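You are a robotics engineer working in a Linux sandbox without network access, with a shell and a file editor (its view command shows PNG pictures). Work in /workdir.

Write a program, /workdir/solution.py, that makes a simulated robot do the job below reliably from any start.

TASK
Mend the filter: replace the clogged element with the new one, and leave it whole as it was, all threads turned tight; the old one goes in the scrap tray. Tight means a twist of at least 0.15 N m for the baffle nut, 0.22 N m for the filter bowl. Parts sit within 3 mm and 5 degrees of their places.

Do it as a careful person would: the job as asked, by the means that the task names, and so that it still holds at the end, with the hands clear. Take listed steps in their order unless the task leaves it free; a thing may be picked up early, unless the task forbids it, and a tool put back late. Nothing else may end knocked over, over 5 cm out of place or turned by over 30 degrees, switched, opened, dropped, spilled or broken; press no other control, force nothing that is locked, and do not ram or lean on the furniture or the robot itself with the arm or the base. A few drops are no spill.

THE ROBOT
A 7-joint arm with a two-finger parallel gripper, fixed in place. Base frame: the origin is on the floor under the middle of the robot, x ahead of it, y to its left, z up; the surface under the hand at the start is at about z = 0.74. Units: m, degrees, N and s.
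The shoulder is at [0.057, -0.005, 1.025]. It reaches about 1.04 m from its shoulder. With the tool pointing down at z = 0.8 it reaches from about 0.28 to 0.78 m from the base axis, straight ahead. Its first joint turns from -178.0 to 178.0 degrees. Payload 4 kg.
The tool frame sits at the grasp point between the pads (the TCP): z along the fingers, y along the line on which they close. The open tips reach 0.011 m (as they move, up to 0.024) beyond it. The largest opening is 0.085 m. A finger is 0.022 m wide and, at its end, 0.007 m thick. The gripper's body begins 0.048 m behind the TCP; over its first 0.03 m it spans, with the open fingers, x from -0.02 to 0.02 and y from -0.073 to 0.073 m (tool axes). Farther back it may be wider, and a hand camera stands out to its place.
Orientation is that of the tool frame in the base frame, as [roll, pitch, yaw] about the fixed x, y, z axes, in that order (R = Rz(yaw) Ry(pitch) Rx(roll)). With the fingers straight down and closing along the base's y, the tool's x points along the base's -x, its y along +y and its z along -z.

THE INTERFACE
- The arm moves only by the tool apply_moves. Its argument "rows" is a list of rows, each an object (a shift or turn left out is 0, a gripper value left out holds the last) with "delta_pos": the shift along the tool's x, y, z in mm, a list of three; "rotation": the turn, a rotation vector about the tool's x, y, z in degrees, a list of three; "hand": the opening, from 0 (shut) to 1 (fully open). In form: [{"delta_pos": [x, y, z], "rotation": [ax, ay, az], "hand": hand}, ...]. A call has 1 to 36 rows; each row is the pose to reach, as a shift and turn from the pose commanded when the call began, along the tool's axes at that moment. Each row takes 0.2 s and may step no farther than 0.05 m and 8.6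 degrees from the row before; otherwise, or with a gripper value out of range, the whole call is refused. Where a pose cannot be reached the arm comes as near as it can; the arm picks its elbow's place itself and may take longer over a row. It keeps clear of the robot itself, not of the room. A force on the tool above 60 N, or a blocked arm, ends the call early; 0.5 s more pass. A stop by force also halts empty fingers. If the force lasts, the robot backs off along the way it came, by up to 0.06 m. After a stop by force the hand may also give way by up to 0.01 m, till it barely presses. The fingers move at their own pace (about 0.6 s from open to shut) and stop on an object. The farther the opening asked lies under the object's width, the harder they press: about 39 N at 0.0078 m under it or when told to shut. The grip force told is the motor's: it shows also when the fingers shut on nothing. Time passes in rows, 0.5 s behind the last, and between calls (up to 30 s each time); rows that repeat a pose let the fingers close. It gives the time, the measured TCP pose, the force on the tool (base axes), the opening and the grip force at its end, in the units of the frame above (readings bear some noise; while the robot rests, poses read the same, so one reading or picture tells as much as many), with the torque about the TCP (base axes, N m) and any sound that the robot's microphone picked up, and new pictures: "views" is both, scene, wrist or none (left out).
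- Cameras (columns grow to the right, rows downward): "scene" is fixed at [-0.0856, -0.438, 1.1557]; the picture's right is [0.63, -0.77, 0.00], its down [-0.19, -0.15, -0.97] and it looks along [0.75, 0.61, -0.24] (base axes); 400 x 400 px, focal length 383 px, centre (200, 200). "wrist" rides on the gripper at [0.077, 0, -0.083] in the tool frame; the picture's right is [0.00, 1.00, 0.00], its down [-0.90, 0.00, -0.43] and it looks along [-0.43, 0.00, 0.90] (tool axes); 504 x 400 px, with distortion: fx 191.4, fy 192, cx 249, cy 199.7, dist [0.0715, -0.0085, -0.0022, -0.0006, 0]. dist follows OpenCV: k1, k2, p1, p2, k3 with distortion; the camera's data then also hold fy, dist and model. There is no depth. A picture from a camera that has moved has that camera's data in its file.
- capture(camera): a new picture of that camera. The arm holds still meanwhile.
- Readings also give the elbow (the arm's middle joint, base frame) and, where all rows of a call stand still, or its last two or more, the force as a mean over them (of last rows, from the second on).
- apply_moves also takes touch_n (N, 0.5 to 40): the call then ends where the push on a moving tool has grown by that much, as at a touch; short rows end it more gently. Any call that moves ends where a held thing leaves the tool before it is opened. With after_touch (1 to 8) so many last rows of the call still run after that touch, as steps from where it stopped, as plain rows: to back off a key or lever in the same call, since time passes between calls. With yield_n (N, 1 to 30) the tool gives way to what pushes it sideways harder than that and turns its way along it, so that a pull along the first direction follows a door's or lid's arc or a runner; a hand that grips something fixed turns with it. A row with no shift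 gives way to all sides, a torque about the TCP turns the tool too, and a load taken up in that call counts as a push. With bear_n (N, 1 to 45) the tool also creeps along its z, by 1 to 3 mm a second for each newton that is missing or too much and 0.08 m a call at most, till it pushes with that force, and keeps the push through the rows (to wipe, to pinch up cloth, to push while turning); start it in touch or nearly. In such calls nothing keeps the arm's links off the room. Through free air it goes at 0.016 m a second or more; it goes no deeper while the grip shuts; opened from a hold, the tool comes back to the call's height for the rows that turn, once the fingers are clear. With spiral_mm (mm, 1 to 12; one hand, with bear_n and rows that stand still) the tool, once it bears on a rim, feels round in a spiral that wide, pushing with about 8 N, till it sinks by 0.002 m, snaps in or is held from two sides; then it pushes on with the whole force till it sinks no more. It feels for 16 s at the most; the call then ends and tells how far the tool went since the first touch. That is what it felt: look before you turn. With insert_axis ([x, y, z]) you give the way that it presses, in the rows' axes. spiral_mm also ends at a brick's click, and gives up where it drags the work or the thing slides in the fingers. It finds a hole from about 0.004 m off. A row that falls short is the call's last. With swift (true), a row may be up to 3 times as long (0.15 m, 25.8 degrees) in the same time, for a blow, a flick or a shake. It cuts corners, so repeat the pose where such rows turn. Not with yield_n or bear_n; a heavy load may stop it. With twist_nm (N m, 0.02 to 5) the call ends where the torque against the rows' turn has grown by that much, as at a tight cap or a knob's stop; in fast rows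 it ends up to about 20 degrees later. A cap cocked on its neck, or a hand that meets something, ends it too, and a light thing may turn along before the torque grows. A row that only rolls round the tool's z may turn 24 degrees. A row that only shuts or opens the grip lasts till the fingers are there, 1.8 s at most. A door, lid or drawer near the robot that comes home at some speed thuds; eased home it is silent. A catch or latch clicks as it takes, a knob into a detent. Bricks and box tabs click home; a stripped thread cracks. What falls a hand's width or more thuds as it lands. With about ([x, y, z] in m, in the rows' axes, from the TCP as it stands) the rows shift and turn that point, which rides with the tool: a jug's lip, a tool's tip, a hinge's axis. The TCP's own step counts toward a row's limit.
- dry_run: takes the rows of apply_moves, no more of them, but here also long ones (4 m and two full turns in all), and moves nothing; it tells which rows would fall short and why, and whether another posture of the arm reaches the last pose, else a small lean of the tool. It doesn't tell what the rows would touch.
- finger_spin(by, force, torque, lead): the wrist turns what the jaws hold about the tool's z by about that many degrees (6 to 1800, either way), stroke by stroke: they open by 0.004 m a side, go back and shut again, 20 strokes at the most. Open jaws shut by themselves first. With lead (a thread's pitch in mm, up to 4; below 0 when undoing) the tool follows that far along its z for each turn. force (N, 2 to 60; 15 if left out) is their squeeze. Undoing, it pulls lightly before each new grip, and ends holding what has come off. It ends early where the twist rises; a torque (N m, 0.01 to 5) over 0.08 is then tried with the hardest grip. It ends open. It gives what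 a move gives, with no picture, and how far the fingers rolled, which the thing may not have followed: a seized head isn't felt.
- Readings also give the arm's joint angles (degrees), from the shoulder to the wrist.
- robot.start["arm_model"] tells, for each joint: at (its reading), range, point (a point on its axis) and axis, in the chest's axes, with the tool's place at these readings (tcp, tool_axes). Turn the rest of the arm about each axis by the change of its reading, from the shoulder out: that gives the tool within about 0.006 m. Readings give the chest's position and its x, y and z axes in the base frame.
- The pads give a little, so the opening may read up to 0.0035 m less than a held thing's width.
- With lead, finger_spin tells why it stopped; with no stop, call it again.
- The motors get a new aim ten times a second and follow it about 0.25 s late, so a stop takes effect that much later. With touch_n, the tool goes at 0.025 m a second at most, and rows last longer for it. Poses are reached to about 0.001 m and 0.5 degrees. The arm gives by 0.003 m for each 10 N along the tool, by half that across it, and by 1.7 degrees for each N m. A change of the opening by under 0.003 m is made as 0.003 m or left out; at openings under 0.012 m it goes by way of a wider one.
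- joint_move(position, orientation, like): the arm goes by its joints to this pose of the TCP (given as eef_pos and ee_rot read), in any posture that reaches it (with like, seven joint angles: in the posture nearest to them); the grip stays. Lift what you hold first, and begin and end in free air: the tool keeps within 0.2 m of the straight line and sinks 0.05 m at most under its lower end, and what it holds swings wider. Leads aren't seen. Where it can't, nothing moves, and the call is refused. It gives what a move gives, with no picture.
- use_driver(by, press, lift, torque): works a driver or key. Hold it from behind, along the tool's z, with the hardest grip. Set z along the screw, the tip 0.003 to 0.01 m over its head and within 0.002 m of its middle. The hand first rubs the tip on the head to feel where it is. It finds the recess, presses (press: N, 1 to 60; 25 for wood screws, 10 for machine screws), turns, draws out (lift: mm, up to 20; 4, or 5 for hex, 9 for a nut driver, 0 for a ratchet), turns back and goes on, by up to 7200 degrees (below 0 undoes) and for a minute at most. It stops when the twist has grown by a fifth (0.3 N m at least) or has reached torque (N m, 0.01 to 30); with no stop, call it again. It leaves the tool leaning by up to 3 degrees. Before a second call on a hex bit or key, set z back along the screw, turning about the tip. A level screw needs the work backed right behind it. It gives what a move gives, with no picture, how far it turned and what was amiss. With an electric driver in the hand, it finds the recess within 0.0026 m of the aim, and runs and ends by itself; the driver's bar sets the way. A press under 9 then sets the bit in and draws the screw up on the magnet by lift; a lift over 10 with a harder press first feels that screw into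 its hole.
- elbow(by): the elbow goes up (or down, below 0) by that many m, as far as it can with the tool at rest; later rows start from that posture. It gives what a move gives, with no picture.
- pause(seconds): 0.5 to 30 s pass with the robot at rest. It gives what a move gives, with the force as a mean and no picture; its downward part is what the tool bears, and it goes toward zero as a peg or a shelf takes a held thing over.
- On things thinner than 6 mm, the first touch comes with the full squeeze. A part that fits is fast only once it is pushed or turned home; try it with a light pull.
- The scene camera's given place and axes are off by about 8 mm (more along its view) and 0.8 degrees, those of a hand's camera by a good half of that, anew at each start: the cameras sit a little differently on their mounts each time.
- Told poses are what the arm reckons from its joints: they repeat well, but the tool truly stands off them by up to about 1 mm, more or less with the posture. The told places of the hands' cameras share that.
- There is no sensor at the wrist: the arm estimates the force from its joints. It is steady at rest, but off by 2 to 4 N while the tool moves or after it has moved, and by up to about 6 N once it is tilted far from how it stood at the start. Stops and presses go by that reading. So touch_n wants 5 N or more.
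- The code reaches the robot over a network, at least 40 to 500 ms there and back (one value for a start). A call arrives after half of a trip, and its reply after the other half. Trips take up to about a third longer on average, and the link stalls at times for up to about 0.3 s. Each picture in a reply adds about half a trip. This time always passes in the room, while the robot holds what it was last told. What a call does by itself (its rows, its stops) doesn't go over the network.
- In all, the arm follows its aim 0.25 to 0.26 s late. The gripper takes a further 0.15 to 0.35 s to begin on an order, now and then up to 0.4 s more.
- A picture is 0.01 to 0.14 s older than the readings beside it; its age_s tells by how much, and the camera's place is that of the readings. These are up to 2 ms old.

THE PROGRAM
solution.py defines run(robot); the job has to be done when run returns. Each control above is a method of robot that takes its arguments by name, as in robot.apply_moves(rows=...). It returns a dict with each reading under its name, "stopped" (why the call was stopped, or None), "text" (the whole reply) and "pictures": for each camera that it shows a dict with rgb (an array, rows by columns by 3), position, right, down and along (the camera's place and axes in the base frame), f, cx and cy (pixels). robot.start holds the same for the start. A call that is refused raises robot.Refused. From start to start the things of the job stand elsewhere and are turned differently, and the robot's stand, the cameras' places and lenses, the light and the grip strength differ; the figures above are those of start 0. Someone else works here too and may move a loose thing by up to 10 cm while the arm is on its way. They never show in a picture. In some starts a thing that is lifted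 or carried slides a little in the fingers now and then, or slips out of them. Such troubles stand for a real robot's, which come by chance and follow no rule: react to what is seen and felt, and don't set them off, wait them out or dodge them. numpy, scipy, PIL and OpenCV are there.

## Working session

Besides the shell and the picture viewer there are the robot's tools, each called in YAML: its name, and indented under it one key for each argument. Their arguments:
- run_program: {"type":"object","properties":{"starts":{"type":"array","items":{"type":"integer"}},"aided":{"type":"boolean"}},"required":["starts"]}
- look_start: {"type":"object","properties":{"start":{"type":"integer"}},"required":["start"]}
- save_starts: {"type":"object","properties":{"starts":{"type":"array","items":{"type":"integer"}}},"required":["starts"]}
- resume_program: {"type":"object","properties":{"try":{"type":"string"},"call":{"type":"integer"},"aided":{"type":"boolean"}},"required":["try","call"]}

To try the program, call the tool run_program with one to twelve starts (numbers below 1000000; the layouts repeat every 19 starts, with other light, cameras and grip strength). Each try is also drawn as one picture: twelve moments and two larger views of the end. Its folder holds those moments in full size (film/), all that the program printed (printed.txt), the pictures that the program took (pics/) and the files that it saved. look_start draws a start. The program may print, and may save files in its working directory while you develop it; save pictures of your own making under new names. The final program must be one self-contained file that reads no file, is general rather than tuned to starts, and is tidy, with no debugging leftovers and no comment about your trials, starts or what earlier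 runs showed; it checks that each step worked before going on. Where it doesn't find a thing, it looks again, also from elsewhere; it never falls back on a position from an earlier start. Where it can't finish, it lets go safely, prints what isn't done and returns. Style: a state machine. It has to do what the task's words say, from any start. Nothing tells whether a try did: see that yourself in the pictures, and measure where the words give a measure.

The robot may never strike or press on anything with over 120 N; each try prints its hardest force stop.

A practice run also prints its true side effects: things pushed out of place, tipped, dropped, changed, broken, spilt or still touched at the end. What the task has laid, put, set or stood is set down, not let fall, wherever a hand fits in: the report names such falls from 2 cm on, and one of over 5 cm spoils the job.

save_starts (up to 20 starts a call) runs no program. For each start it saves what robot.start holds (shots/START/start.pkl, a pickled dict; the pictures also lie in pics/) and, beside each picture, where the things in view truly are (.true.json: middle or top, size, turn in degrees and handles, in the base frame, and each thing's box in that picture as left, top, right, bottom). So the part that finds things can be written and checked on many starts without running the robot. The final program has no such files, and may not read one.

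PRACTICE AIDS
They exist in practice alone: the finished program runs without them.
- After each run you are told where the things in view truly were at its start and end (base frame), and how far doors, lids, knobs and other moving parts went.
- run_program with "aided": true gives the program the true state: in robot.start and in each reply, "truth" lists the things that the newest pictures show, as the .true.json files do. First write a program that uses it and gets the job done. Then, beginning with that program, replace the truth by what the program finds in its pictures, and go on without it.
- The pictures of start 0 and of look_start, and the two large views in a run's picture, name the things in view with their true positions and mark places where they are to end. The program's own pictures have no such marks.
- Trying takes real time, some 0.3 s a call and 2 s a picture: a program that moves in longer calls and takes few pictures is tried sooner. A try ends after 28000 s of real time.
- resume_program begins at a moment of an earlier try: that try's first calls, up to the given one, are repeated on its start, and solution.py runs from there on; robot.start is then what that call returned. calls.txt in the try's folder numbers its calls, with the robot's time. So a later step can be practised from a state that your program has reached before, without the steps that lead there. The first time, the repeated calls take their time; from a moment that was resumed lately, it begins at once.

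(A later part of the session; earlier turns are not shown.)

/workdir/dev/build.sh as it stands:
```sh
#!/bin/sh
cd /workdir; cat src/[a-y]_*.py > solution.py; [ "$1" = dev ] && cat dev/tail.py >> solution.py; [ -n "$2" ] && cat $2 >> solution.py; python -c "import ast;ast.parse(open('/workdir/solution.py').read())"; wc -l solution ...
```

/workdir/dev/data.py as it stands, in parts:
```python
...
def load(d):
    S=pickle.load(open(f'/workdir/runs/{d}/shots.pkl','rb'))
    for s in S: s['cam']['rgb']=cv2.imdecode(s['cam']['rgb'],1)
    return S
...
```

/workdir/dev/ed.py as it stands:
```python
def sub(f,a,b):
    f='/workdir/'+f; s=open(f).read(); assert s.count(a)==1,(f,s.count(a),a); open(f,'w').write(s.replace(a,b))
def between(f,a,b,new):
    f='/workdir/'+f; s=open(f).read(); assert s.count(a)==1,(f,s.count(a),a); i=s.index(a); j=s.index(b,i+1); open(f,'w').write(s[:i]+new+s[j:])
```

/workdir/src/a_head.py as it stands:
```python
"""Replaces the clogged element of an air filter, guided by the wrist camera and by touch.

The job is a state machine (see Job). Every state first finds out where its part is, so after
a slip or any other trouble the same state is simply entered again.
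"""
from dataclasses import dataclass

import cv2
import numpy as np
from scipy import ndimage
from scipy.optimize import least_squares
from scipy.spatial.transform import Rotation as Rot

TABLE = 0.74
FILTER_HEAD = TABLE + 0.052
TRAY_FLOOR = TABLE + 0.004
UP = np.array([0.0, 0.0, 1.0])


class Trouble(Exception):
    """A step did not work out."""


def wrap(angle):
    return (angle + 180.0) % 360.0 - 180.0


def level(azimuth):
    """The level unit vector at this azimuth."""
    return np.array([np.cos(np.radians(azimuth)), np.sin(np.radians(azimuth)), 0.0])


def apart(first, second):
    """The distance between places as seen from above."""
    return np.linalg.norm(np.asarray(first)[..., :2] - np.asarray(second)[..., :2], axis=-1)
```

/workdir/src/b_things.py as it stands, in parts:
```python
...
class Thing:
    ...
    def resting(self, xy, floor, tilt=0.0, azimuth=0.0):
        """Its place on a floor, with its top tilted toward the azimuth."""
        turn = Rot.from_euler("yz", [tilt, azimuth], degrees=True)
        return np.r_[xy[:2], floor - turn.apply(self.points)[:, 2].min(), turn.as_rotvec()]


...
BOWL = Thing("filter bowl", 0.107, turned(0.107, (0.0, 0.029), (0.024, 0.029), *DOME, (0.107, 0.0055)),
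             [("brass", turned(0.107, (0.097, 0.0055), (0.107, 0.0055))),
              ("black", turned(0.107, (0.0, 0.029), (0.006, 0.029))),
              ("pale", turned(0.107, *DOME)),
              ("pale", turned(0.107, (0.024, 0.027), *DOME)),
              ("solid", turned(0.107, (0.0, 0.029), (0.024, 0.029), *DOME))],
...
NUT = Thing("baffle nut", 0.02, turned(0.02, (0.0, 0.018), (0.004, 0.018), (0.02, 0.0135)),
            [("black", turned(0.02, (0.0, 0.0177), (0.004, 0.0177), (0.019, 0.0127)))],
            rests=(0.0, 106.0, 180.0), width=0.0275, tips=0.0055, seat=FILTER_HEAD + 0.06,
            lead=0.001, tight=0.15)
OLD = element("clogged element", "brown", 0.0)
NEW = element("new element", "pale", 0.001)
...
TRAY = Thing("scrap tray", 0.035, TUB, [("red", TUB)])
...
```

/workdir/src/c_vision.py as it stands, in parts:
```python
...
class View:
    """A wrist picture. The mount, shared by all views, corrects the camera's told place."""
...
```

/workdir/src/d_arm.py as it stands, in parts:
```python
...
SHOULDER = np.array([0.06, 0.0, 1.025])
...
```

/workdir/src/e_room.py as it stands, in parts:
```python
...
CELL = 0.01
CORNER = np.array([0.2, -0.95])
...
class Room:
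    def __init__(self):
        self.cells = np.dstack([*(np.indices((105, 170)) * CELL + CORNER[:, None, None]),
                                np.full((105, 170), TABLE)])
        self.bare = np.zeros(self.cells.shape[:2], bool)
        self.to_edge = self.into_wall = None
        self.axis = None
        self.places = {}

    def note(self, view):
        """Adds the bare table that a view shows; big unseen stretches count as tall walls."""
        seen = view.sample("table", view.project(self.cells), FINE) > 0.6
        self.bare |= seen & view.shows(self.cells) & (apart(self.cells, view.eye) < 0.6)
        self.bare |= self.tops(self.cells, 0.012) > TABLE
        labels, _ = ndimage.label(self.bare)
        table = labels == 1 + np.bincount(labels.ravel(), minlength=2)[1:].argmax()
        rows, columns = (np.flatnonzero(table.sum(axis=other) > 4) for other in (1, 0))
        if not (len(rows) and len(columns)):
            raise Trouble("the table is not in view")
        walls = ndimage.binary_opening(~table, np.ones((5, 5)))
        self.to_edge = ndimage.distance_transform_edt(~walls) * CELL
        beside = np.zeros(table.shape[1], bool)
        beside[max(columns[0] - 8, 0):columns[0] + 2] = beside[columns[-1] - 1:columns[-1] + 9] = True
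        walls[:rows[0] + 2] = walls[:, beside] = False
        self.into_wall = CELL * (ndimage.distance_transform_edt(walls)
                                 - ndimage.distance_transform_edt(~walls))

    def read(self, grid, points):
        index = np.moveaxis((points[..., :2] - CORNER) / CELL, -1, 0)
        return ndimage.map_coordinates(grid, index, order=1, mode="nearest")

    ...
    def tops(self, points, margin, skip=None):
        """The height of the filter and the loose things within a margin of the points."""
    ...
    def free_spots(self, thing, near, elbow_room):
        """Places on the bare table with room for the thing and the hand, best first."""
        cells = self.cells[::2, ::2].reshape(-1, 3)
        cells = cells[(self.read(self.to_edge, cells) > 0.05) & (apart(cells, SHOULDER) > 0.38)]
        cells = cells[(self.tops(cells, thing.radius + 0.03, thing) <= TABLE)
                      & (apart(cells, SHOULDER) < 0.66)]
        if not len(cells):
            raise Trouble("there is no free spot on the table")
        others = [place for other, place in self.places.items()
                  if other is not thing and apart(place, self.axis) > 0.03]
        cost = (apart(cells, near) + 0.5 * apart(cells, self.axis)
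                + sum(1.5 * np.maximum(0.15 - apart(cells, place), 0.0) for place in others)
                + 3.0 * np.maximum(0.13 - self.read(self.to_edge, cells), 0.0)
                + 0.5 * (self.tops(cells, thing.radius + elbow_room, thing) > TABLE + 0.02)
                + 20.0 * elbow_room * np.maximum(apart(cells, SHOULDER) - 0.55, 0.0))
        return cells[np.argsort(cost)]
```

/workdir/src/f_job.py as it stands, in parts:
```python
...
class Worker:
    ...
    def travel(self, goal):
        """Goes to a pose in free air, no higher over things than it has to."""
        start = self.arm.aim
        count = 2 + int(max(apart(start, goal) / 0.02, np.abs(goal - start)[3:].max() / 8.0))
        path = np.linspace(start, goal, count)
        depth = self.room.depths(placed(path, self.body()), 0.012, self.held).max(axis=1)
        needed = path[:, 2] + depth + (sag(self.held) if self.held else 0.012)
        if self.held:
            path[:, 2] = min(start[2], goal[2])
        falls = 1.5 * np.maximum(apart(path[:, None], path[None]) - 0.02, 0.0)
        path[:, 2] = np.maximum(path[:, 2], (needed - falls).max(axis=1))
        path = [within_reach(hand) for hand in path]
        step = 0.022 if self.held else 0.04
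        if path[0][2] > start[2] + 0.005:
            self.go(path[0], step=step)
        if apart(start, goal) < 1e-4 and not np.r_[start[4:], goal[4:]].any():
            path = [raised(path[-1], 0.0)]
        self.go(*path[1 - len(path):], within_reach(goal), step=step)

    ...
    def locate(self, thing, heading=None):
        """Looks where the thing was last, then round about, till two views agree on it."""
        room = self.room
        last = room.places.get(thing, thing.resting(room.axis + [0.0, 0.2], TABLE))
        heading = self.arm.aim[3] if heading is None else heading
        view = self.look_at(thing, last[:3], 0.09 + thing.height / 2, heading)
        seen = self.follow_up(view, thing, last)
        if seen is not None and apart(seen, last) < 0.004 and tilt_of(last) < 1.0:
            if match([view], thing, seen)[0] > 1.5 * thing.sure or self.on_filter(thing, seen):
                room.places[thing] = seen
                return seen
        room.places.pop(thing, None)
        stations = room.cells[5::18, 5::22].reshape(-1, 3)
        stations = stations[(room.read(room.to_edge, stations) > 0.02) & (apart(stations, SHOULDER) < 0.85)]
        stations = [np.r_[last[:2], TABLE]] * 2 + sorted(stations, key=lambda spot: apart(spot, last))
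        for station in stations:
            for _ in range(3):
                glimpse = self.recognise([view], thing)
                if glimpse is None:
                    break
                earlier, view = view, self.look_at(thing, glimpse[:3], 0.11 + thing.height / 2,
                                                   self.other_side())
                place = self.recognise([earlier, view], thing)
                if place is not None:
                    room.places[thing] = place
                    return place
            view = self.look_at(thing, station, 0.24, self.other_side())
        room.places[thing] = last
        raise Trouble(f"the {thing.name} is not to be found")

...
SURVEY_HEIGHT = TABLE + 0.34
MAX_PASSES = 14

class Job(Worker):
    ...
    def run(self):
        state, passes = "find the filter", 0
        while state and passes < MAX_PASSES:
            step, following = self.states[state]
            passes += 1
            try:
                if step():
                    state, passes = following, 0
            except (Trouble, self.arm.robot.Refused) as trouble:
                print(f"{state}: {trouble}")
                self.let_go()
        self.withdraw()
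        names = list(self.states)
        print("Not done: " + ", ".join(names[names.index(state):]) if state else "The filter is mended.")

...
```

View /workdir/runs/025_start309/film.png

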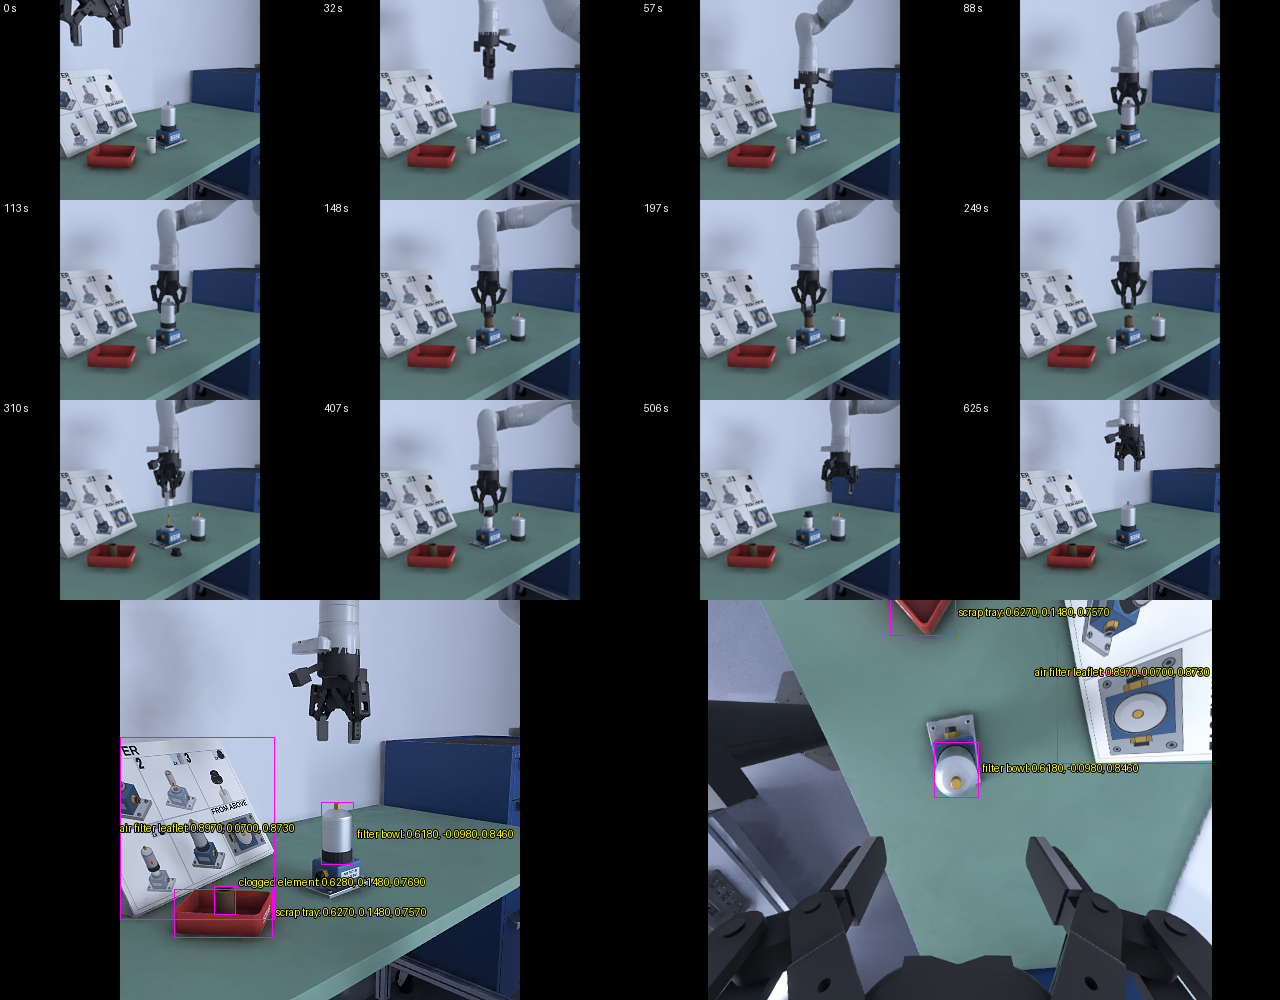

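```bash
cd /workdir/dev; cat data.py; cat > t10.py <<'E'
import pickle,glob,sys
exec(''.join(open(f).read() for f in sorted(glob.glob('/workdir/src/[a-y]_*.py'))))
ims=[]
for d in sorted(glob.glob('/workdir/runs/025_*')):
    S=pickle.load(open(d+'/shots.pkl','rb'))
    k=next(i for i,s in enumerate(S) if 'height_on' in s['tag'])
    r=Room(); r.axis=S[k]['axis']; r.places={t:S[k]['places'][t.name] for t in (BOWL,NUT,OLD,NEW,TRAY)}
    for s in S[:k+1]:
        c=dict(s['cam']); c['rgb']=cv2.imdecode(c['rgb'],1)
        r.note(View(c,Rot.from_euler('xyz',s['rot'],degrees=True),S[k]['mount']))
    im=np.zeros((105,170,3),np.uint8); im[r.bare]=(90,140,90); im[r.into_wall>0]=(150,80,80); im[r.tops(r.cells,0)>TABLE]=(255,255,255)
    im[abs(apart(r.cells,SHOULDER)-0.66)<0.005]=(0,255,255)
    out=[]
    for t,col in ((BOWL,(0,0,255)),(NUT,(0,0,0))):
        sp=r.free_spots(t,r.axis,0.03)[0]; r.places[t]=t.resting(sp,TABLE); i=((sp[:2]-CORNER)/CELL).round().astype(int); cv2.circle(im,(int(i[1]),int(i[0])),2,col,-1)
        out.append((sp[:2].round(2).tolist(),round(float(r.read(r.to_edge,sp[None])[0]),2)))
    print(d[-3:],r.axis.round(3),r.read(r.to_edge,r.axis[None]).round(2),out)
    ims.append(cv2.resize(im[::-1,::-1][10:,10:150],None,fx=3,fy=3,interpolation=cv2.INTER_NEAREST))
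cv2.imwrite('s.png',np.vstack([np.hstack(ims[i:i+3]) for i in range(0,12,3)]))
E
python t10.py
```

```text
import pickle,cv2,numpy as np
def load(d):
    S=pickle.load(open(f'/workdir/runs/{d}/shots.pkl','rb'))
    for s in S: s['cam']['rgb']=cv2.imdecode(s['cam']['rgb'],1)
    return S
def sheet(ims,cols,name='/workdir/dev/s.png',sc=1,labels=None):
    ims=[cv2.resize(np.ascontiguousarray(i[:,:,::-1] if i.ndim==3 else np.dstack([i]*3)).astype(np.uint8),None,fx=sc,fy=sc,interpolation=cv2.INTER_CUBIC if sc>1 else cv2.INTER_AREA) for i in ims]
    if labels:
        for i,l in zip(ims,labels): cv2.putText(i,str(l),(3,14),0,0.5,(0,255,255),1)
    while len(ims)%cols: ims.append(ims[0]*0)
    cv2.imwrite(name,np.vstack([np.hstack(ims[i:i+cols]) for i in range(0,len(ims),cols)]))
300 [ 0.619 -0.098] [0.18] [([0.56, -0.21], 0.17), ([0.5, -0.07], 0.11)]
301 [ 0.669 -0.199] [0.23] [([0.58, -0.11], 0.14), ([0.6, -0.29], 0.15)]
302 [ 0.669 -0.098] [0.23] [([0.6, 0.01], 0.16), ([0.58, -0.17], 0.14)]
303 [ 0.718 -0.097] [0.23] [([0.62, -0.01], 0.13), ([0.62, -0.17], 0.13)]
304 [ 0.62  -0.147] [0.08] [([0.54, -0.05], 0.15), ([0.54, -0.23], 0.15)]
305 [ 0.617 -0.098] [0.19] [([0.56, -0.21], 0.17), ([0.52, -0.03], 0.13)]
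306 [ 0.518 -0.047] [0.2] [([0.42, -0.13], 0.13), ([0.5, 0.07], 0.21)]
307 [ 0.567 -0.148] [0.23] [([0.52, -0.27], 0.18), ([0.48, -0.07], 0.14)]
308 [ 0.719 -0.099] [0.22] [([0.62, -0.01], 0.12), ([0.64, -0.19], 0.14)]
309 [ 0.618 -0.097] [0.22] [([0.56, -0.21], 0.17), ([0.52, -0.03], 0.13)]
310 [ 0.669 -0.048] [0.2] [([0.58, -0.15], 0.14), ([0.56, -0.01], 0.12)]
317 [ 0.668 -0.147] [0.23] [([0.56, -0.07], 0.12), ([0.58, -0.25], 0.14)]
```

View /workdir/dev/s.png

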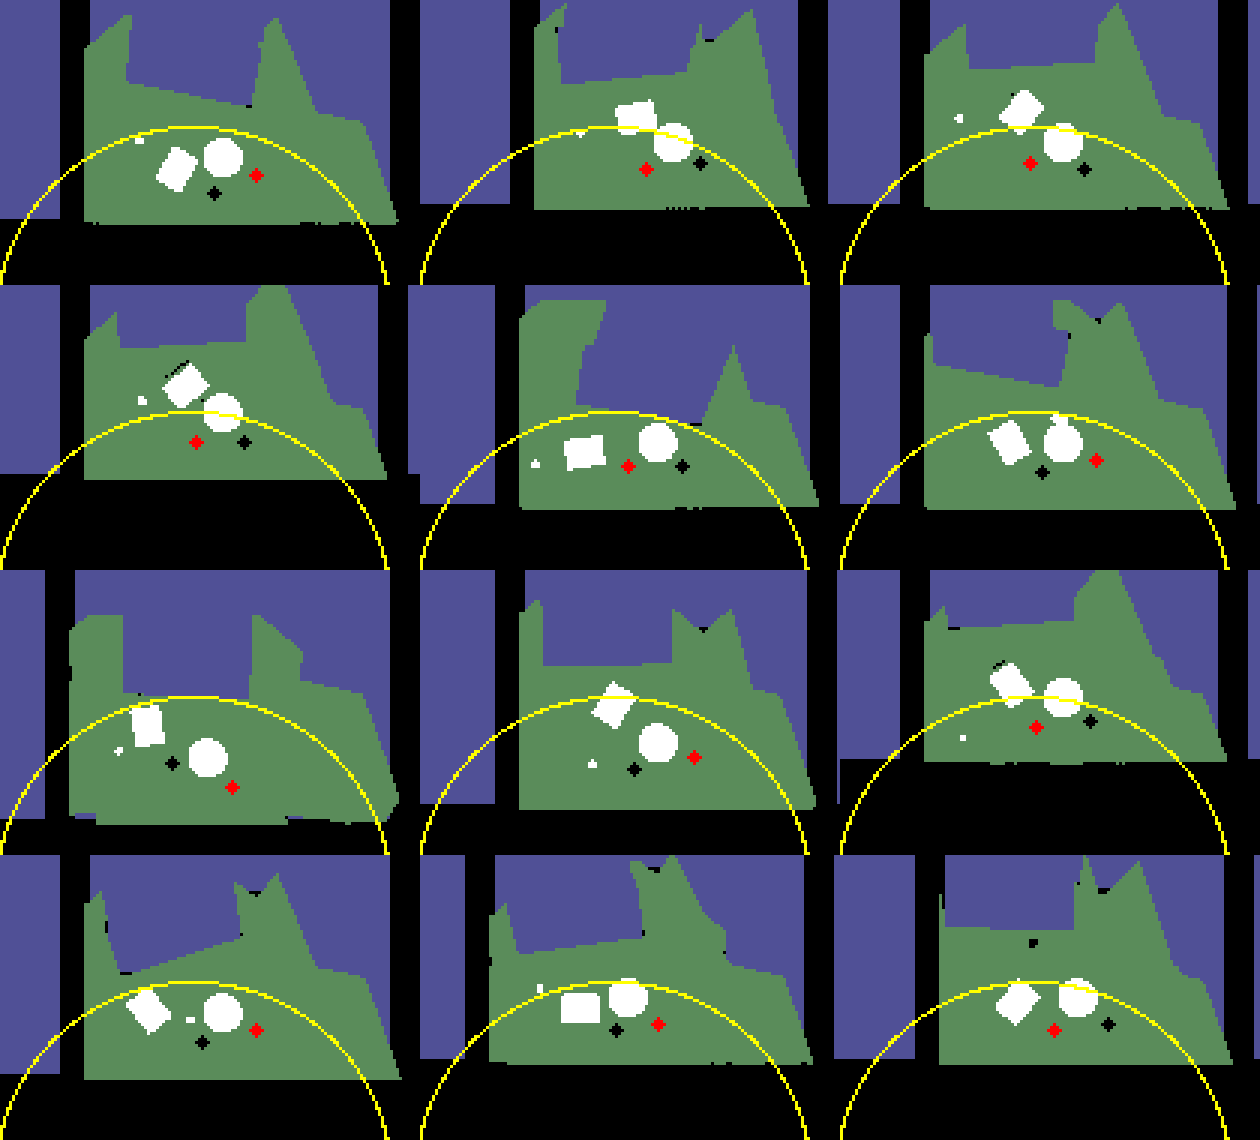

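```bash
cd /workdir/dev; cp -r ../src ../src_025; python - <<'E'
from ed import *
sub('src/e_room.py',"self.to_edge = self.into_wall = None","self.to_edge = self.into_wall = self.front = None")
sub('src/e_room.py',"""        walls = ndimage.binary_opening(~table, np.ones((5, 5)))
""","""        self.front = CORNER[0] + rows[0] * CELL
        walls = ndimage.binary_opening(~table, np.ones((5, 5)))
""")
sub('src/e_room.py','''with room for the thing and the hand, best first."""''','''with room for the thing and the hand, best first.

        Round things roll, so the best ones are well back from the table's front edge.
        """''')
sub('src/e_room.py',"""                + 3.0 * np.maximum(0.13 - self.read(self.to_edge, cells), 0.0)
""","""                + 3.0 * np.maximum(0.13 - self.read(self.to_edge, cells), 0.0)
                + 2.0 * np.maximum(self.front + 0.22 - cells[:, 0], 0.0)
""")
sub('src/f_job.py',"step = 0.022 if self.held else 0.04","step = 0.015 if self.held else 0.04")
sub('src/a_head.py','''    """A step did not work out."""
''','''    """A step did not work out."""

    passes = 1      # how many of a state's passes it uses up


class Missing(Trouble):
    """A search of the whole table was in vain."""

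    passes = 5
''')
sub('src/f_job.py','raise Trouble(f"the {thing.name} is not to be found")','raise Missing(f"the {thing.name} is not to be found")')
sub('src/f_job.py','''            passes += 1
            try:
                if step():
                    state, passes = following, 0
            except (Trouble, self.arm.robot.Refused) as trouble:
                print(f"{state}: {trouble}")
''','''            try:
                state, passes = (following, 0) if step() else (state, passes + 1)
            except (Trouble, self.arm.robot.Refused) as trouble:
                print(f"{state}: {trouble}")
                passes += getattr(trouble, "passes", 1)
''')
sub('src/f_job.py','MAX_PASSES = 14','MAX_PASSES = 18')
E
python t10.py; sh build.sh dev; timeout 500 python mock.py 0.05 14 16 17 2>&1 | cut -c1-200
```

```text
300 [ 0.619 -0.098] [0.18] [([0.62, -0.23], 0.18), ([0.7, -0.01], 0.12)]
301 [ 0.669 -0.199] [0.23] [([0.6, -0.09], 0.16), ([0.64, -0.31], 0.19)]
302 [ 0.669 -0.098] [0.23] [([0.66, -0.23], 0.22), ([0.62, 0.01], 0.18)]
303 [ 0.718 -0.097] [0.23] [([0.66, -0.21], 0.17), ([0.66, 0.01], 0.17)]
304 [ 0.62  -0.147] [0.08] [([0.56, -0.27], 0.13), ([0.6, -0.03], 0.12)]
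305 [ 0.617 -0.098] [0.19] [([0.62, -0.23], 0.23), ([0.52, -0.03], 0.13)]
306 [ 0.518 -0.047] [0.2] [([0.56, -0.17], 0.16), ([0.52, 0.07], 0.21)]
307 [ 0.567 -0.148] [0.23] [([0.6, -0.27], 0.25), ([0.68, -0.13], 0.16)]
308 [ 0.719 -0.099] [0.22] [([0.66, -0.21], 0.16), ([0.64, -0.01], 0.14)]
309 [ 0.618 -0.097] [0.22] [([0.62, -0.23], 0.23), ([0.68, 0.01], 0.13)]
310 [ 0.669 -0.048] [0.2] [([0.68, -0.19], 0.21), ([0.58, -0.13], 0.14)]
317 [ 0.668 -0.147] [0.23] [([0.58, -0.05], 0.14), ([0.66, -0.27], 0.22)]
1191 solution.py
[96]    (mock drop baffle nut [ 0.692 -0.322] 0 )
[96] take the nut off: the baffle nut slipped out of the fingers
[136]    (mock drop new element [0.761 0.023] 0 )
[136] fit the new element: the new element slipped out of the fingers
[154]    (mock drop new element [ 0.589 -0.158] 0 )
[154] fit the new element: the new element slipped out of the fingers
[170]    (mock drop new element [ 0.664 -0.11 ] 0 )
[170] fit the new element: the new element slipped out of the fingers
[187]    (mock drop new element [ 0.673 -0.049] 0 )
[187] fit the new element: the new element slipped out of the fingers
[203]    (mock drop new element [0.562 0.003] 0 )
[203] fit the new element: the new element slipped out of the fingers
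[219]    (mock drop new element [ 0.551 -0.167] 0 )
[219] fit the new element: the new element slipped out of the fingers
[235]    (mock drop new element [ 0.587 -0.149] 0 )
[235] fit the new element: the new element slipped out of the fingers
[251]    (mock drop new element [ 0.751 -0.224] 0 )
[251] fit the new element: the new element slipped out of the fingers
[268]    (mock drop new element [ 0.669 -0.116] 90 )
[268] fit the new element: the new element slipped out of the fingers
[322]    (mock drop new element [ 0.578 -0.187] 0 )
[322] fit the new element: the new element slipped out of the fingers
[422]    (mock drop filter bowl [ 0.643 -0.099] 0 )
[422] tighten the bowl: the filter bowl slipped out of the fingers
[474] The filter is mended.
== 14 ok=True t=905 pics=74 drops=12 cpu=24 9 ['hit 0.018 at [ 0.691 -0.115  0.794]', 'hit 0.018 at [ 0.691 -0.115  0.794]', 'hit 0.022 at [ 0.689 -0.115  0.789]']
[49]    (mock drop filter bowl [ 0.5   -0.235] 92 )
[49] take the bowl off: the filter bowl slipped out of the fingers
[157]    (mock drop new element [0.572 0.228] 0 )
[157] fit the new element: the new element slipped out of the fingers
[173]    (mock drop new element [ 0.652 -0.027] 90 )
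[173] fit the new element: the new element slipped out of the fingers
[192]    (mock drop new element [ 0.647 -0.017] 0 )
[192] fit the new element: the new element slipped out of the fingers
[210]    (mock drop new element [0.652 0.019] 0 )
[210] fit the new element: the new element slipped out of the fingers
[313]    (mock drop filter bowl [ 0.633 -0.309] 92 )
[313] tighten the bowl: the filter bowl slipped out of the fingers
[625] Not done: tighten the bowl
== 16 ok=False t=1121 pics=116 drops=6 cpu=47 0 []
[48]    (mock drop filter bowl [ 0.628 -0.259] 0 )
[48] take the bowl off: the filter bowl slipped out of the fingers
[98]    (mock drop baffle nut [ 0.505 -0.162] 106 )
[98] take the nut off: the baffle nut slipped out of the fingers
[114]    (mock drop baffle nut [ 0.513 -0.119] 106 )
[114] take the nut off: the baffle nut slipped out of the fingers
[421] Not done: take the nut off, scrap the old element, fit the new element, tighten the nut, tighten the bowl
== 17 ok=False t=639 pics=82 drops=3 cpu=19 0 []
```

```bash
cd /workdir/dev; timeout 500 python mock.py 0.05 16 >/dev/null; awk '$1>=313' /tmp/m/log.txt | grep -v "^>>>" | cut -c1-120 | head -70
```

```text
313 569 travel<put_on<install [591.5, -288.7, 867.3, 93.4, -0.0, 0.0] F[0, 0, 0] Tz0 op0.0 g0 j[0, 0, 0, 0, 0] ['the hel
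314 570 fingers<let_go [591.5, -288.7, 867.3, 93.4, -0.0, 0.0] F[0, 0, 0] Tz0 op0.022 g0 j[0, 0, 0, 0, 0] 
315 571 let_go [591.5, -288.7, 957.3, 93.4, -0.0, 0.0] F[0, 0, 0] Tz0 op0.022 g0 j[0, 0, 0, 0, 0] 
316 572 fingers<let_go [591.5, -288.7, 957.3, 93.4, -0.0, 0.0] F[0, 0, 0] Tz0 op0.085 g0 j[0, 0, 0, 0, 0] 
317 573 travel<look_at<locate [591.5, -288.7, 937.0, 91.5, -0.0, 0.0] F[0, 0, 0] Tz0 op0.085 g0 j[0, 0, 0, 0, 0] 
318 573 look<look_at<locate [591.5, -288.7, 937.0, 91.5, -0.0, 0.0] SHOT48 {}
319 574 travel<look_at<locate [591.5, -288.7, 947.0, 91.5, -0.0, 0.0] F[0, 0, 0] Tz0 op0.085 g0 j[0, 0, 0, 0, 0] 
320 582 travel<look_at<locate [633.0, -308.3, 931.5, -148.3, 0.0, 0.0] F[0, 0, 0] Tz0 op0.085 g0 j[0, 0, 0, 0, 0] 
321 582 look<look_at<locate [633.0, -308.3, 931.5, -148.3, 0.0, 0.0] SHOT49 {}
322 582 fingers<pick<install [633.0, -308.3, 931.5, -148.3, 0.0, 0.0] F[0, 0, 0] Tz0 op0.085 g0 j[0, 0, 0, 0, 0] 
323 590 travel<pick<install [629.4, -321.4, 868.7, -4.9, 15.5, -4.2] F[0, 0, 0] Tz0 op0.085 g0 j[0, 0, 0, 0, 0] 
324 595 travel<pick<install [627.5, -328.7, 833.8, 74.8, 24.1, -6.5] F[0, 0, 0] Tz0 op0.085 g0 j[0, 0, 0, 0, 0] 
325 595 look<pick<install [627.5, -328.7, 833.8, 74.8, 24.1, -6.5] SHOT50 {}
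326 596 fingers<pick<install [627.5, -328.7, 833.8, 74.8, 24.1, -6.5] F[0, 0, 0] Tz0 op0.078 g0 j[0, 0, 0, 0, 0] 
327 598 pick<install [631.5, -314.3, 802.1, 74.8, 24.1, -6.5] F[0, 0, 0] Tz0 op0.078 g0 j[0, 0, 0, 0, 0] 
328 600 pick<install [634.3, -304.1, 779.4, 74.8, 24.1, -6.5] F[0, 0, 0] Tz0 op0.078 g0 j[0, 0, 0, 0, 0] 
329 601 fingers<close_on<pick [634.3, -304.1, 779.4, 74.8, 24.1, -6.5] F[0, 0, 0] Tz0 op0.054 g0 j[0, 0, 0, 0, 0] 
330 602 travel<land<set_aside [634.3, -304.1, 825.8, 74.8, 24.1, -6.5] F[0, 0, 0] Tz0 op0.054 g0 j[0, 0, 0, 0, 0] 
331 606 travel<land<set_aside [582.5, -386.6, 815.4, 53.1, 20.0, -15.0] F[0, 0, 0] Tz0 op0.054 g0 j[0, 0, 0, 0, 0] 
332 606 land<set_aside<install [582.5, -386.6, 815.4, 53.1, 20.0, -15.0] SHOT51 {}
333 609 lower<land<set_aside [582.5, -386.6, 779.4, 53.1, 20.0, -15.0] F[0, 0, 0] Tz0 op0.054 g0 j[0, 0, 0, 0, 0] ['the 
334 610 fingers<release<land [582.5, -386.6, 779.4, 53.1, 20.0, -15.0] F[0, 0, 0] Tz0 op0.076 g0 j[0, 0, 0, 0, 0] 
335 612 release<land<set_aside [561.8, -414.3, 853.8, 53.1, 20.0, -15.0] F[0, 0, 0] Tz0 op0.076 g0 j[0, 0, 0, 0, 0] 
336 613 fingers<release<land [561.8, -414.3, 853.8, 53.1, 20.0, -15.0] F[0, 0, 0] Tz0 op0.085 g0 j[0, 0, 0, 0, 0] 
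337 615 travel<look_at<locate [580.0, -390.0, 911.5, 83.1, -0.0, -0.0] F[0, 0, 0] Tz0 op0.085 g0 j[0, 0, 0, 0, 0] 
338 615 look<look_at<locate [580.0, -390.0, 911.5, 83.1, -0.0, -0.0] SHOT52 {}
339 623 travel<look_at<locate [579.8, -390.2, 931.5, -156.9, -0.0, -0.0] F[0, 0, 0] Tz0 op0.085 g0 j[0, 0, 0, 0, 0] 
340 623 look<look_at<locate [579.8, -390.2, 931.5, -156.9, -0.0, -0.0] SHOT53 {}
341 623 fingers<pick<install [579.8, -390.2, 931.5, -156.9, -0.0, -0.0] F[0, 0, 0] Tz0 op0.085 g0 j[0, 0, 0, 0, 0] 
342 630 travel<pick<install [586.2, -381.7, 840.7, 53.0, -0.0, -0.0] F[0, 0, 0] Tz0 op0.085 g0 j[0, 0, 0, 0, 0] 
343 630 look<pick<install [586.2, -381.7, 840.7, 53.0, -0.0, -0.0] SHOT54 {}
344 631 fingers<pick<install [586.2, -381.7, 840.7, 53.0, -0.0, -0.0] F[0, 0, 0] Tz0 op0.078 g0 j[0, 0, 0, 0, 0] 
345 632 pick<install [586.3, -381.8, 805.7, 53.0, -0.0, -0.0] F[0, 0, 0] Tz0 op0.078 g0 j[0, 0, 0, 0, 0] 
346 634 pick<install [586.3, -381.8, 780.7, 53.0, -0.0, -0.0] F[0, 0, 0] Tz0 op0.078 g0 j[0, 0, 0, 0, 0] 
347 635 fingers<close_on<pick [586.3, -381.8, 780.7, 53.0, -0.0, -0.0] F[0, 0, 0] Tz0 op0.054 g0 j[0, 0, 0, 0, 0] 
348 637 travel<land<set_aside [586.3, -381.8, 816.7, 53.0, -0.0, -0.0] F[0, 0, 0] Tz0 op0.054 g0 j[0, 0, 0, 0, 0] 
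349 638 travel<land<set_aside [586.3, -381.6, 816.7, 53.1, -0.0, -0.0] F[0, 0, 0] Tz0 op0.054 g0 j[0, 0, 0, 0, 0] 
350 638 land<set_aside<install [586.3, -381.6, 816.7, 53.1, -0.0, -0.0] SHOT55 {}
351 642 lower<land<set_aside [586.3, -381.6, 780.7, 53.1, -0.0, -0.0] F[0, 0, 0] Tz0 op0.054 g0 j[0, 0, 0, 0, 0] ['the f
352 643 fingers<release<land [586.3, -381.6, 780.7, 53.1, -0.0, -0.0] F[0, 0, 0] Tz0 op0.076 g0 j[0, 0, 0, 0, 0] 
353 644 release<land<set_aside [586.3, -381.6, 862.7, 53.1, -0.0, -0.0] F[0, 0, 0] Tz0 op0.076 g0 j[0, 0, 0, 0, 0] 
354 645 fingers<release<land [586.3, -381.6, 862.7, 53.1, -0.0, -0.0] F[0, 0, 0] Tz0 op0.085 g0 j[0, 0, 0, 0, 0] 
355 647 travel<look_at<locate [580.0, -390.0, 911.5, 83.1, -0.0, -0.0] F[0, 0, 0] Tz0 op0.085 g0 j[0, 0, 0, 0, 0] 
356 647 look<look_at<locate [580.0, -390.0, 911.5, 83.1, -0.0, -0.0] SHOT56 {}
357 654 travel<look_at<locate [580.0, -390.1, 931.5, -156.9, -0.0, -0.0] F[0, 0, 0] Tz0 op0.085 g0 j[0, 0, 0, 0, 0] 
358 654 look<look_at<locate [580.0, -390.1, 931.5, -156.9, -0.0, -0.0] SHOT57 {}
359 655 fingers<pick<install [580.0, -390.1, 931.5, -156.9, -0.0, -0.0] F[0, 0, 0] Tz0 op0.085 g0 j[0, 0, 0, 0, 0] 
360 662 travel<pick<install [586.4, -381.6, 840.6, 53.1, -0.0, -0.0] F[0, 0, 0] Tz0 op0.085 g0 j[0, 0, 0, 0, 0] 
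361 662 look<pick<install [586.4, -381.6, 840.6, 53.1, -0.0, -0.0] SHOT58 {}
362 662 fingers<pick<install [586.4, -381.6, 840.6, 53.1, -0.0, -0.0] F[0, 0, 0] Tz0 op0.078 g0 j[0, 0, 0, 0, 0] 
363 664 pick<install [586.5, -381.6, 805.6, 53.1, -0.0, -0.0] F[0, 0, 0] Tz0 op0.078 g0 j[0, 0, 0, 0, 0] 
364 666 pick<install [586.5, -381.6, 780.6, 53.1, -0.0, -0.0] F[0, 0, 0] Tz0 op0.078 g0 j[0, 0, 0, 0, 0] 
365 667 fingers<close_on<pick [586.5, -381.6, 780.6, 53.1, -0.0, -0.0] F[0, 0, 0] Tz0 op0.054 g0 j[0, 0, 0, 0, 0] 
366 668 travel<land<set_aside [586.5, -381.6, 816.6, 53.1, -0.0, -0.0] F[0, 0, 0] Tz0 op0.054 g0 j[0, 0, 0, 0, 0] 
367 670 travel<land<set_aside [586.3, -381.6, 816.6, 53.1, -0.0, -0.0] F[0, 0, 0] Tz0 op0.054 g0 j[0, 0, 0, 0, 0] 
368 670 land<set_aside<install [586.3, -381.6, 816.6, 53.1, -0.0, -0.0] SHOT59 {}
369 673 lower<land<set_aside [586.3, -381.6, 780.6, 53.1, -0.0, -0.0] F[0, 0, 0] Tz0 op0.054 g0 j[0, 0, 0, 0, 0] ['the f
370 674 fingers<release<land [586.3, -381.6, 780.6, 53.1, -0.0, -0.0] F[0, 0, 0] Tz0 op0.076 g0 j[0, 0, 0, 0, 0] 
371 676 release<land<set_aside [586.3, -381.6, 862.6, 53.1, -0.0, -0.0] F[0, 0, 0] Tz0 op0.076 g0 j[0, 0, 0, 0, 0] 
372 677 fingers<release<land [586.3, -381.6, 862.6, 53.1, -0.0, -0.0] F[0, 0, 0] Tz0 op0.085 g0 j[0, 0, 0, 0, 0] 
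373 678 travel<look_at<locate [580.0, -390.0, 911.5, 83.1, -0.0, -0.0] F[0, 0, 0] Tz0 op0.085 g0 j[0, 0, 0, 0, 0] 
374 678 look<look_at<locate [580.0, -390.0, 911.5, 83.1, -0.0, -0.0] SHOT60 {}
375 686 travel<look_at<locate [579.9, -390.2, 931.5, -156.9, -0.0, -0.0] F[0, 0, 0] Tz0 op0.085 g0 j[0, 0, 0, 0, 0] 
376 686 look<look_at<locate [579.9, -390.2, 931.5, -156.9, -0.0, -0.0] SHOT61 {}
377 687 fingers<pick<install [579.9, -390.2, 931.5, -156.9, -0.0, -0.0] F[0, 0, 0] Tz0 op0.085 g0 j[0, 0, 0, 0, 0] 
378 693 travel<pick<install [586.2, -381.6, 840.7, 53.1, -0.0, -0.0] F[0, 0, 0] Tz0 op0.085 g0 j[0, 0, 0, 0, 0] 
379 693 look<pick<install [586.2, -381.6, 840.7, 53.1, -0.0, -0.0] SHOT62 {}
380 694 fingers<pick<install [586.2, -381.6, 840.7, 53.1, -0.0, -0.0] F[0, 0, 0] Tz0 op0.078 g0 j[0, 0, 0, 0, 0] 
381 695 pick<install [586.4, -381.7, 805.7, 53.1, -0.0, -0.0] F[0, 0, 0] Tz0 op0.078 g0 j[0, 0, 0, 0, 0] 
382 697 pick<install [586.4, -381.7, 780.7, 53.1, -0.0, -0.0] F[0, 0, 0] Tz0 op0.078 g0 j[0, 0, 0, 0, 0] 
```

```bash
cd /workdir/dev; timeout 500 python mock.py 0.05 17 >/dev/null; awk '$1>=114' /tmp/m/log.txt | grep -v "^>>>" | cut -c1-120 | head -60
```

```text
114 221 travel<land<set_aside [551.4, -115.9, 890.4, -129.2, -7.6, -29.2] F[0, 0, 0] Tz0 op0.0 g0 j[0, 0, 0, 0, 0] ['the
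115 222 fingers<let_go [551.4, -115.9, 890.4, -129.2, -7.6, -29.2] F[0, 0, 0] Tz0 op0.022 g0 j[0, 0, 0, 0, 0] 
116 224 let_go [517.6, -107.0, 950.6, -129.2, -7.6, -29.2] F[0, 0, 0] Tz0 op0.022 g0 j[0, 0, 0, 0, 0] 
117 225 fingers<let_go [517.6, -107.0, 950.6, -129.2, -7.6, -29.2] F[0, 0, 0] Tz0 op0.085 g0 j[0, 0, 0, 0, 0] 
118 227 travel<look_at<locate [551.4, -115.9, 850.0, -133.3, 0.0, 0.0] F[0, 0, 0] Tz0 op0.085 g0 j[0, 0, 0, 0, 0] 
119 227 look<look_at<locate [551.4, -115.9, 850.0, -133.3, 0.0, 0.0] SHOT18 {}
120 232 travel<look_at<locate [512.8, -119.3, 875.7, -14.8, -0.0, 0.0] F[0, 0, 0] Tz0 op0.085 g0 j[0, 0, 0, 0, 0] 
121 232 look<look_at<locate [512.8, -119.3, 875.7, -14.8, -0.0, 0.0] SHOT19 {}
122 232 fingers<pick<remove [512.8, -119.3, 875.7, -14.8, -0.0, 0.0] F[0, 0, 0] Tz0 op0.085 g0 j[0, 0, 0, 0, 0] 
123 235 travel<pick<remove [509.0, -119.5, 827.9, 2.9, 0.5, -10.0] F[0, 0, 0] Tz0 op0.085 g0 j[0, 0, 0, 0, 0] 
124 235 look<pick<remove [509.0, -119.5, 827.9, 2.9, 0.5, -10.0] SHOT20 {}
125 236 fingers<pick<remove [509.0, -119.5, 827.9, 2.9, 0.5, -10.0] F[0, 0, 0] Tz0 op0.0515 g0 j[0, 0, 0, 0, 0] 
126 237 pick<remove [515.3, -119.2, 793.4, 2.9, 0.5, -10.0] F[0, 0, 0] Tz0 op0.0515 g0 j[0, 0, 0, 0, 0] 
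127 239 pick<remove [519.6, -118.9, 768.8, 2.9, 0.5, -10.0] F[0, 0, 0] Tz0 op0.0515 g0 j[0, 0, 0, 0, 0] 
128 240 fingers<close_on<pick [519.6, -118.9, 768.8, 2.9, 0.5, -10.0] F[0, 0, 0] Tz0 op0.0275 g0 j[0, 0, 0, 0, 0] 
129 241 travel<land<set_aside [519.6, -118.9, 793.1, 2.9, 0.5, -10.0] F[0, 0, 0] Tz0 op0.0275 g0 j[0, 0, 0, 0, 0] 
130 246 travel<land<set_aside [542.6, -183.9, 787.3, 67.2, 9.2, -3.9] F[0, 0, 0] Tz0 op0.0275 g0 j[0, 0, 0, 0, 0] 
131 246 land<set_aside<remove [542.6, -183.9, 787.3, 67.2, 9.2, -3.9] SHOT21 {}
132 248 lower<land<set_aside [542.6, -183.9, 768.8, 67.2, 9.2, -3.9] F[0, 0, 0] Tz0 op0.0275 g0 j[0, 0, 0, 0, 0] ['the f
133 249 fingers<release<land [542.6, -183.9, 768.8, 67.2, 9.2, -3.9] F[0, 0, 0] Tz0 op0.04950000000000001 g0 j[0, 0, 0, 
134 251 release<land<set_aside [540.0, -190.0, 806.7, 67.2, 9.2, -3.9] F[0, 0, 0] Tz0 op0.04950000000000001 g0 j[0, 0, 0
135 252 fingers<release<land [540.0, -190.0, 806.7, 67.2, 9.2, -3.9] F[0, 0, 0] Tz0 op0.085 g0 j[0, 0, 0, 0, 0] 
136 253 travel<look_at<locate [540.0, -190.0, 818.4, 67.2, 9.2, -3.9] F[0, 0, 0] Tz0 op0.085 g0 j[0, 0, 0, 0, 0] 
137 254 travel<look_at<locate [540.0, -190.0, 855.7, 68.4, 0.0, 0.0] F[0, 0, 0] Tz0 op0.085 g0 j[0, 0, 0, 0, 0] 
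138 254 look<look_at<locate [540.0, -190.0, 855.7, 68.4, 0.0, 0.0] SHOT22 {}
139 261 travel<look_at<locate [540.0, -190.2, 875.7, -156.6, -0.0, -0.0] F[0, 0, 0] Tz0 op0.085 g0 j[0, 0, 0, 0, 0] 
140 261 look<look_at<locate [540.0, -190.2, 875.7, -156.6, -0.0, -0.0] SHOT23 {}
141 262 fingers<pick<remove [540.0, -190.2, 875.7, -156.6, -0.0, -0.0] F[0, 0, 0] Tz0 op0.085 g0 j[0, 0, 0, 0, 0] 
142 264 travel<pick<remove [543.5, -181.0, 828.9, -111.4, 0.0, 0.0] F[0, 0, 0] Tz0 op0.085 g0 j[0, 0, 0, 0, 0] 
143 264 look<pick<remove [543.5, -181.0, 828.9, -111.4, 0.0, 0.0] SHOT24 {}
144 265 fingers<pick<remove [543.5, -181.0, 828.9, -111.4, 0.0, 0.0] F[0, 0, 0] Tz0 op0.0515 g0 j[0, 0, 0, 0, 0] 
145 266 pick<remove [543.4, -181.1, 793.9, -111.4, 0.0, 0.0] F[0, 0, 0] Tz0 op0.0515 g0 j[0, 0, 0, 0, 0] 
146 269 pick<remove [543.4, -181.1, 768.9, -111.4, 0.0, 0.0] F[0, 0, 0] Tz0 op0.0515 g0 j[0, 0, 0, 0, 0] 
147 269 fingers<close_on<pick [543.4, -181.1, 768.9, -111.4, 0.0, 0.0] F[0, 0, 0] Tz0 op0.0275 g0 j[0, 0, 0, 0, 0] 
148 271 travel<land<set_aside [543.4, -181.1, 787.4, -111.4, 0.0, 0.0] F[0, 0, 0] Tz0 op0.0275 g0 j[0, 0, 0, 0, 0] 
149 272 travel<land<set_aside [543.8, -180.9, 787.4, -112.8, 0.0, 0.0] F[0, 0, 0] Tz0 op0.0275 g0 j[0, 0, 0, 0, 0] 
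150 272 land<set_aside<remove [543.8, -180.9, 787.4, -112.8, 0.0, 0.0] SHOT25 {}
151 275 lower<land<set_aside [543.8, -180.9, 768.9, -112.8, 0.0, 0.0] F[0, 0, 0] Tz0 op0.0275 g0 j[0, 0, 0, 0, 0] ['the 
152 275 fingers<release<land [543.8, -180.9, 768.9, -112.8, 0.0, 0.0] F[0, 0, 0] Tz0 op0.04950000000000001 g0 j[0, 0, 0,
153 277 release<land<set_aside [543.8, -180.9, 807.4, -112.8, 0.0, 0.0] F[0, 0, 0] Tz0 op0.04950000000000001 g0 j[0, 0, 
154 278 fingers<release<land [543.8, -180.9, 807.4, -112.8, 0.0, 0.0] F[0, 0, 0] Tz0 op0.085 g0 j[0, 0, 0, 0, 0] 
155 279 travel<look_at<locate [543.8, -180.9, 815.0, -112.8, 0.0, 0.0] F[0, 0, 0] Tz0 op0.085 g0 j[0, 0, 0, 0, 0] 
156 280 travel<look_at<locate [540.0, -190.0, 855.7, -111.6, 0.0, 0.0] F[0, 0, 0] Tz0 op0.085 g0 j[0, 0, 0, 0, 0] 
157 280 look<look_at<locate [540.0, -190.0, 855.7, -111.6, 0.0, 0.0] SHOT26 {}
158 284 travel<look_at<locate [539.9, -190.1, 875.7, 8.4, -0.0, -0.0] F[0, 0, 0] Tz0 op0.085 g0 j[0, 0, 0, 0, 0] 
159 284 look<look_at<locate [539.9, -190.1, 875.7, 8.4, -0.0, -0.0] SHOT27 {}
160 285 fingers<pick<remove [539.9, -190.1, 875.7, 8.4, -0.0, -0.0] F[0, 0, 0] Tz0 op0.085 g0 j[0, 0, 0, 0, 0] 
161 290 travel<pick<remove [538.5, -193.6, 827.9, 67.5, 9.2, -3.8] F[0, 0, 0] Tz0 op0.085 g0 j[0, 0, 0, 0, 0] 
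162 290 look<pick<remove [538.5, -193.6, 827.9, 67.5, 9.2, -3.8] SHOT28 {}
163 290 fingers<pick<remove [538.5, -193.6, 827.9, 67.5, 9.2, -3.8] F[0, 0, 0] Tz0 op0.0515 g0 j[0, 0, 0, 0, 0] 
164 292 pick<remove [541.1, -187.6, 793.4, 67.5, 9.2, -3.8] F[0, 0, 0] Tz0 op0.0515 g0 j[0, 0, 0, 0, 0] 
165 294 pick<remove [542.7, -183.6, 768.8, 67.5, 9.2, -3.8] F[0, 0, 0] Tz0 op0.0515 g0 j[0, 0, 0, 0, 0] 
166 295 fingers<close_on<pick [542.7, -183.6, 768.8, 67.5, 9.2, -3.8] F[0, 0, 0] Tz0 op0.0275 g0 j[0, 0, 0, 0, 0] 
167 296 travel<land<set_aside [542.7, -183.6, 787.3, 67.5, 9.2, -3.8] F[0, 0, 0] Tz0 op0.0275 g0 j[0, 0, 0, 0, 0] 
168 297 travel<land<set_aside [542.6, -183.9, 787.3, 67.2, 9.2, -3.9] F[0, 0, 0] Tz0 op0.0275 g0 j[0, 0, 0, 0, 0] 
169 297 land<set_aside<remove [542.6, -183.9, 787.3, 67.2, 9.2, -3.9] SHOT29 {}
170 300 lower<land<set_aside [542.6, -183.9, 768.8, 67.2, 9.2, -3.9] F[0, 0, 0] Tz0 op0.0275 g0 j[0, 0, 0, 0, 0] ['the f
171 301 fingers<release<land [542.6, -183.9, 768.8, 67.2, 9.2, -3.9] F[0, 0, 0] Tz0 op0.04950000000000001 g0 j[0, 0, 0, 
172 302 release<land<set_aside [540.0, -190.0, 806.7, 67.2, 9.2, -3.9] F[0, 0, 0] Tz0 op0.04950000000000001 g0 j[0, 0, 0
173 303 fingers<release<land [540.0, -190.0, 806.7, 67.2, 9.2, -3.9] F[0, 0, 0] Tz0 op0.085 g0 j[0, 0, 0, 0, 0] 
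```

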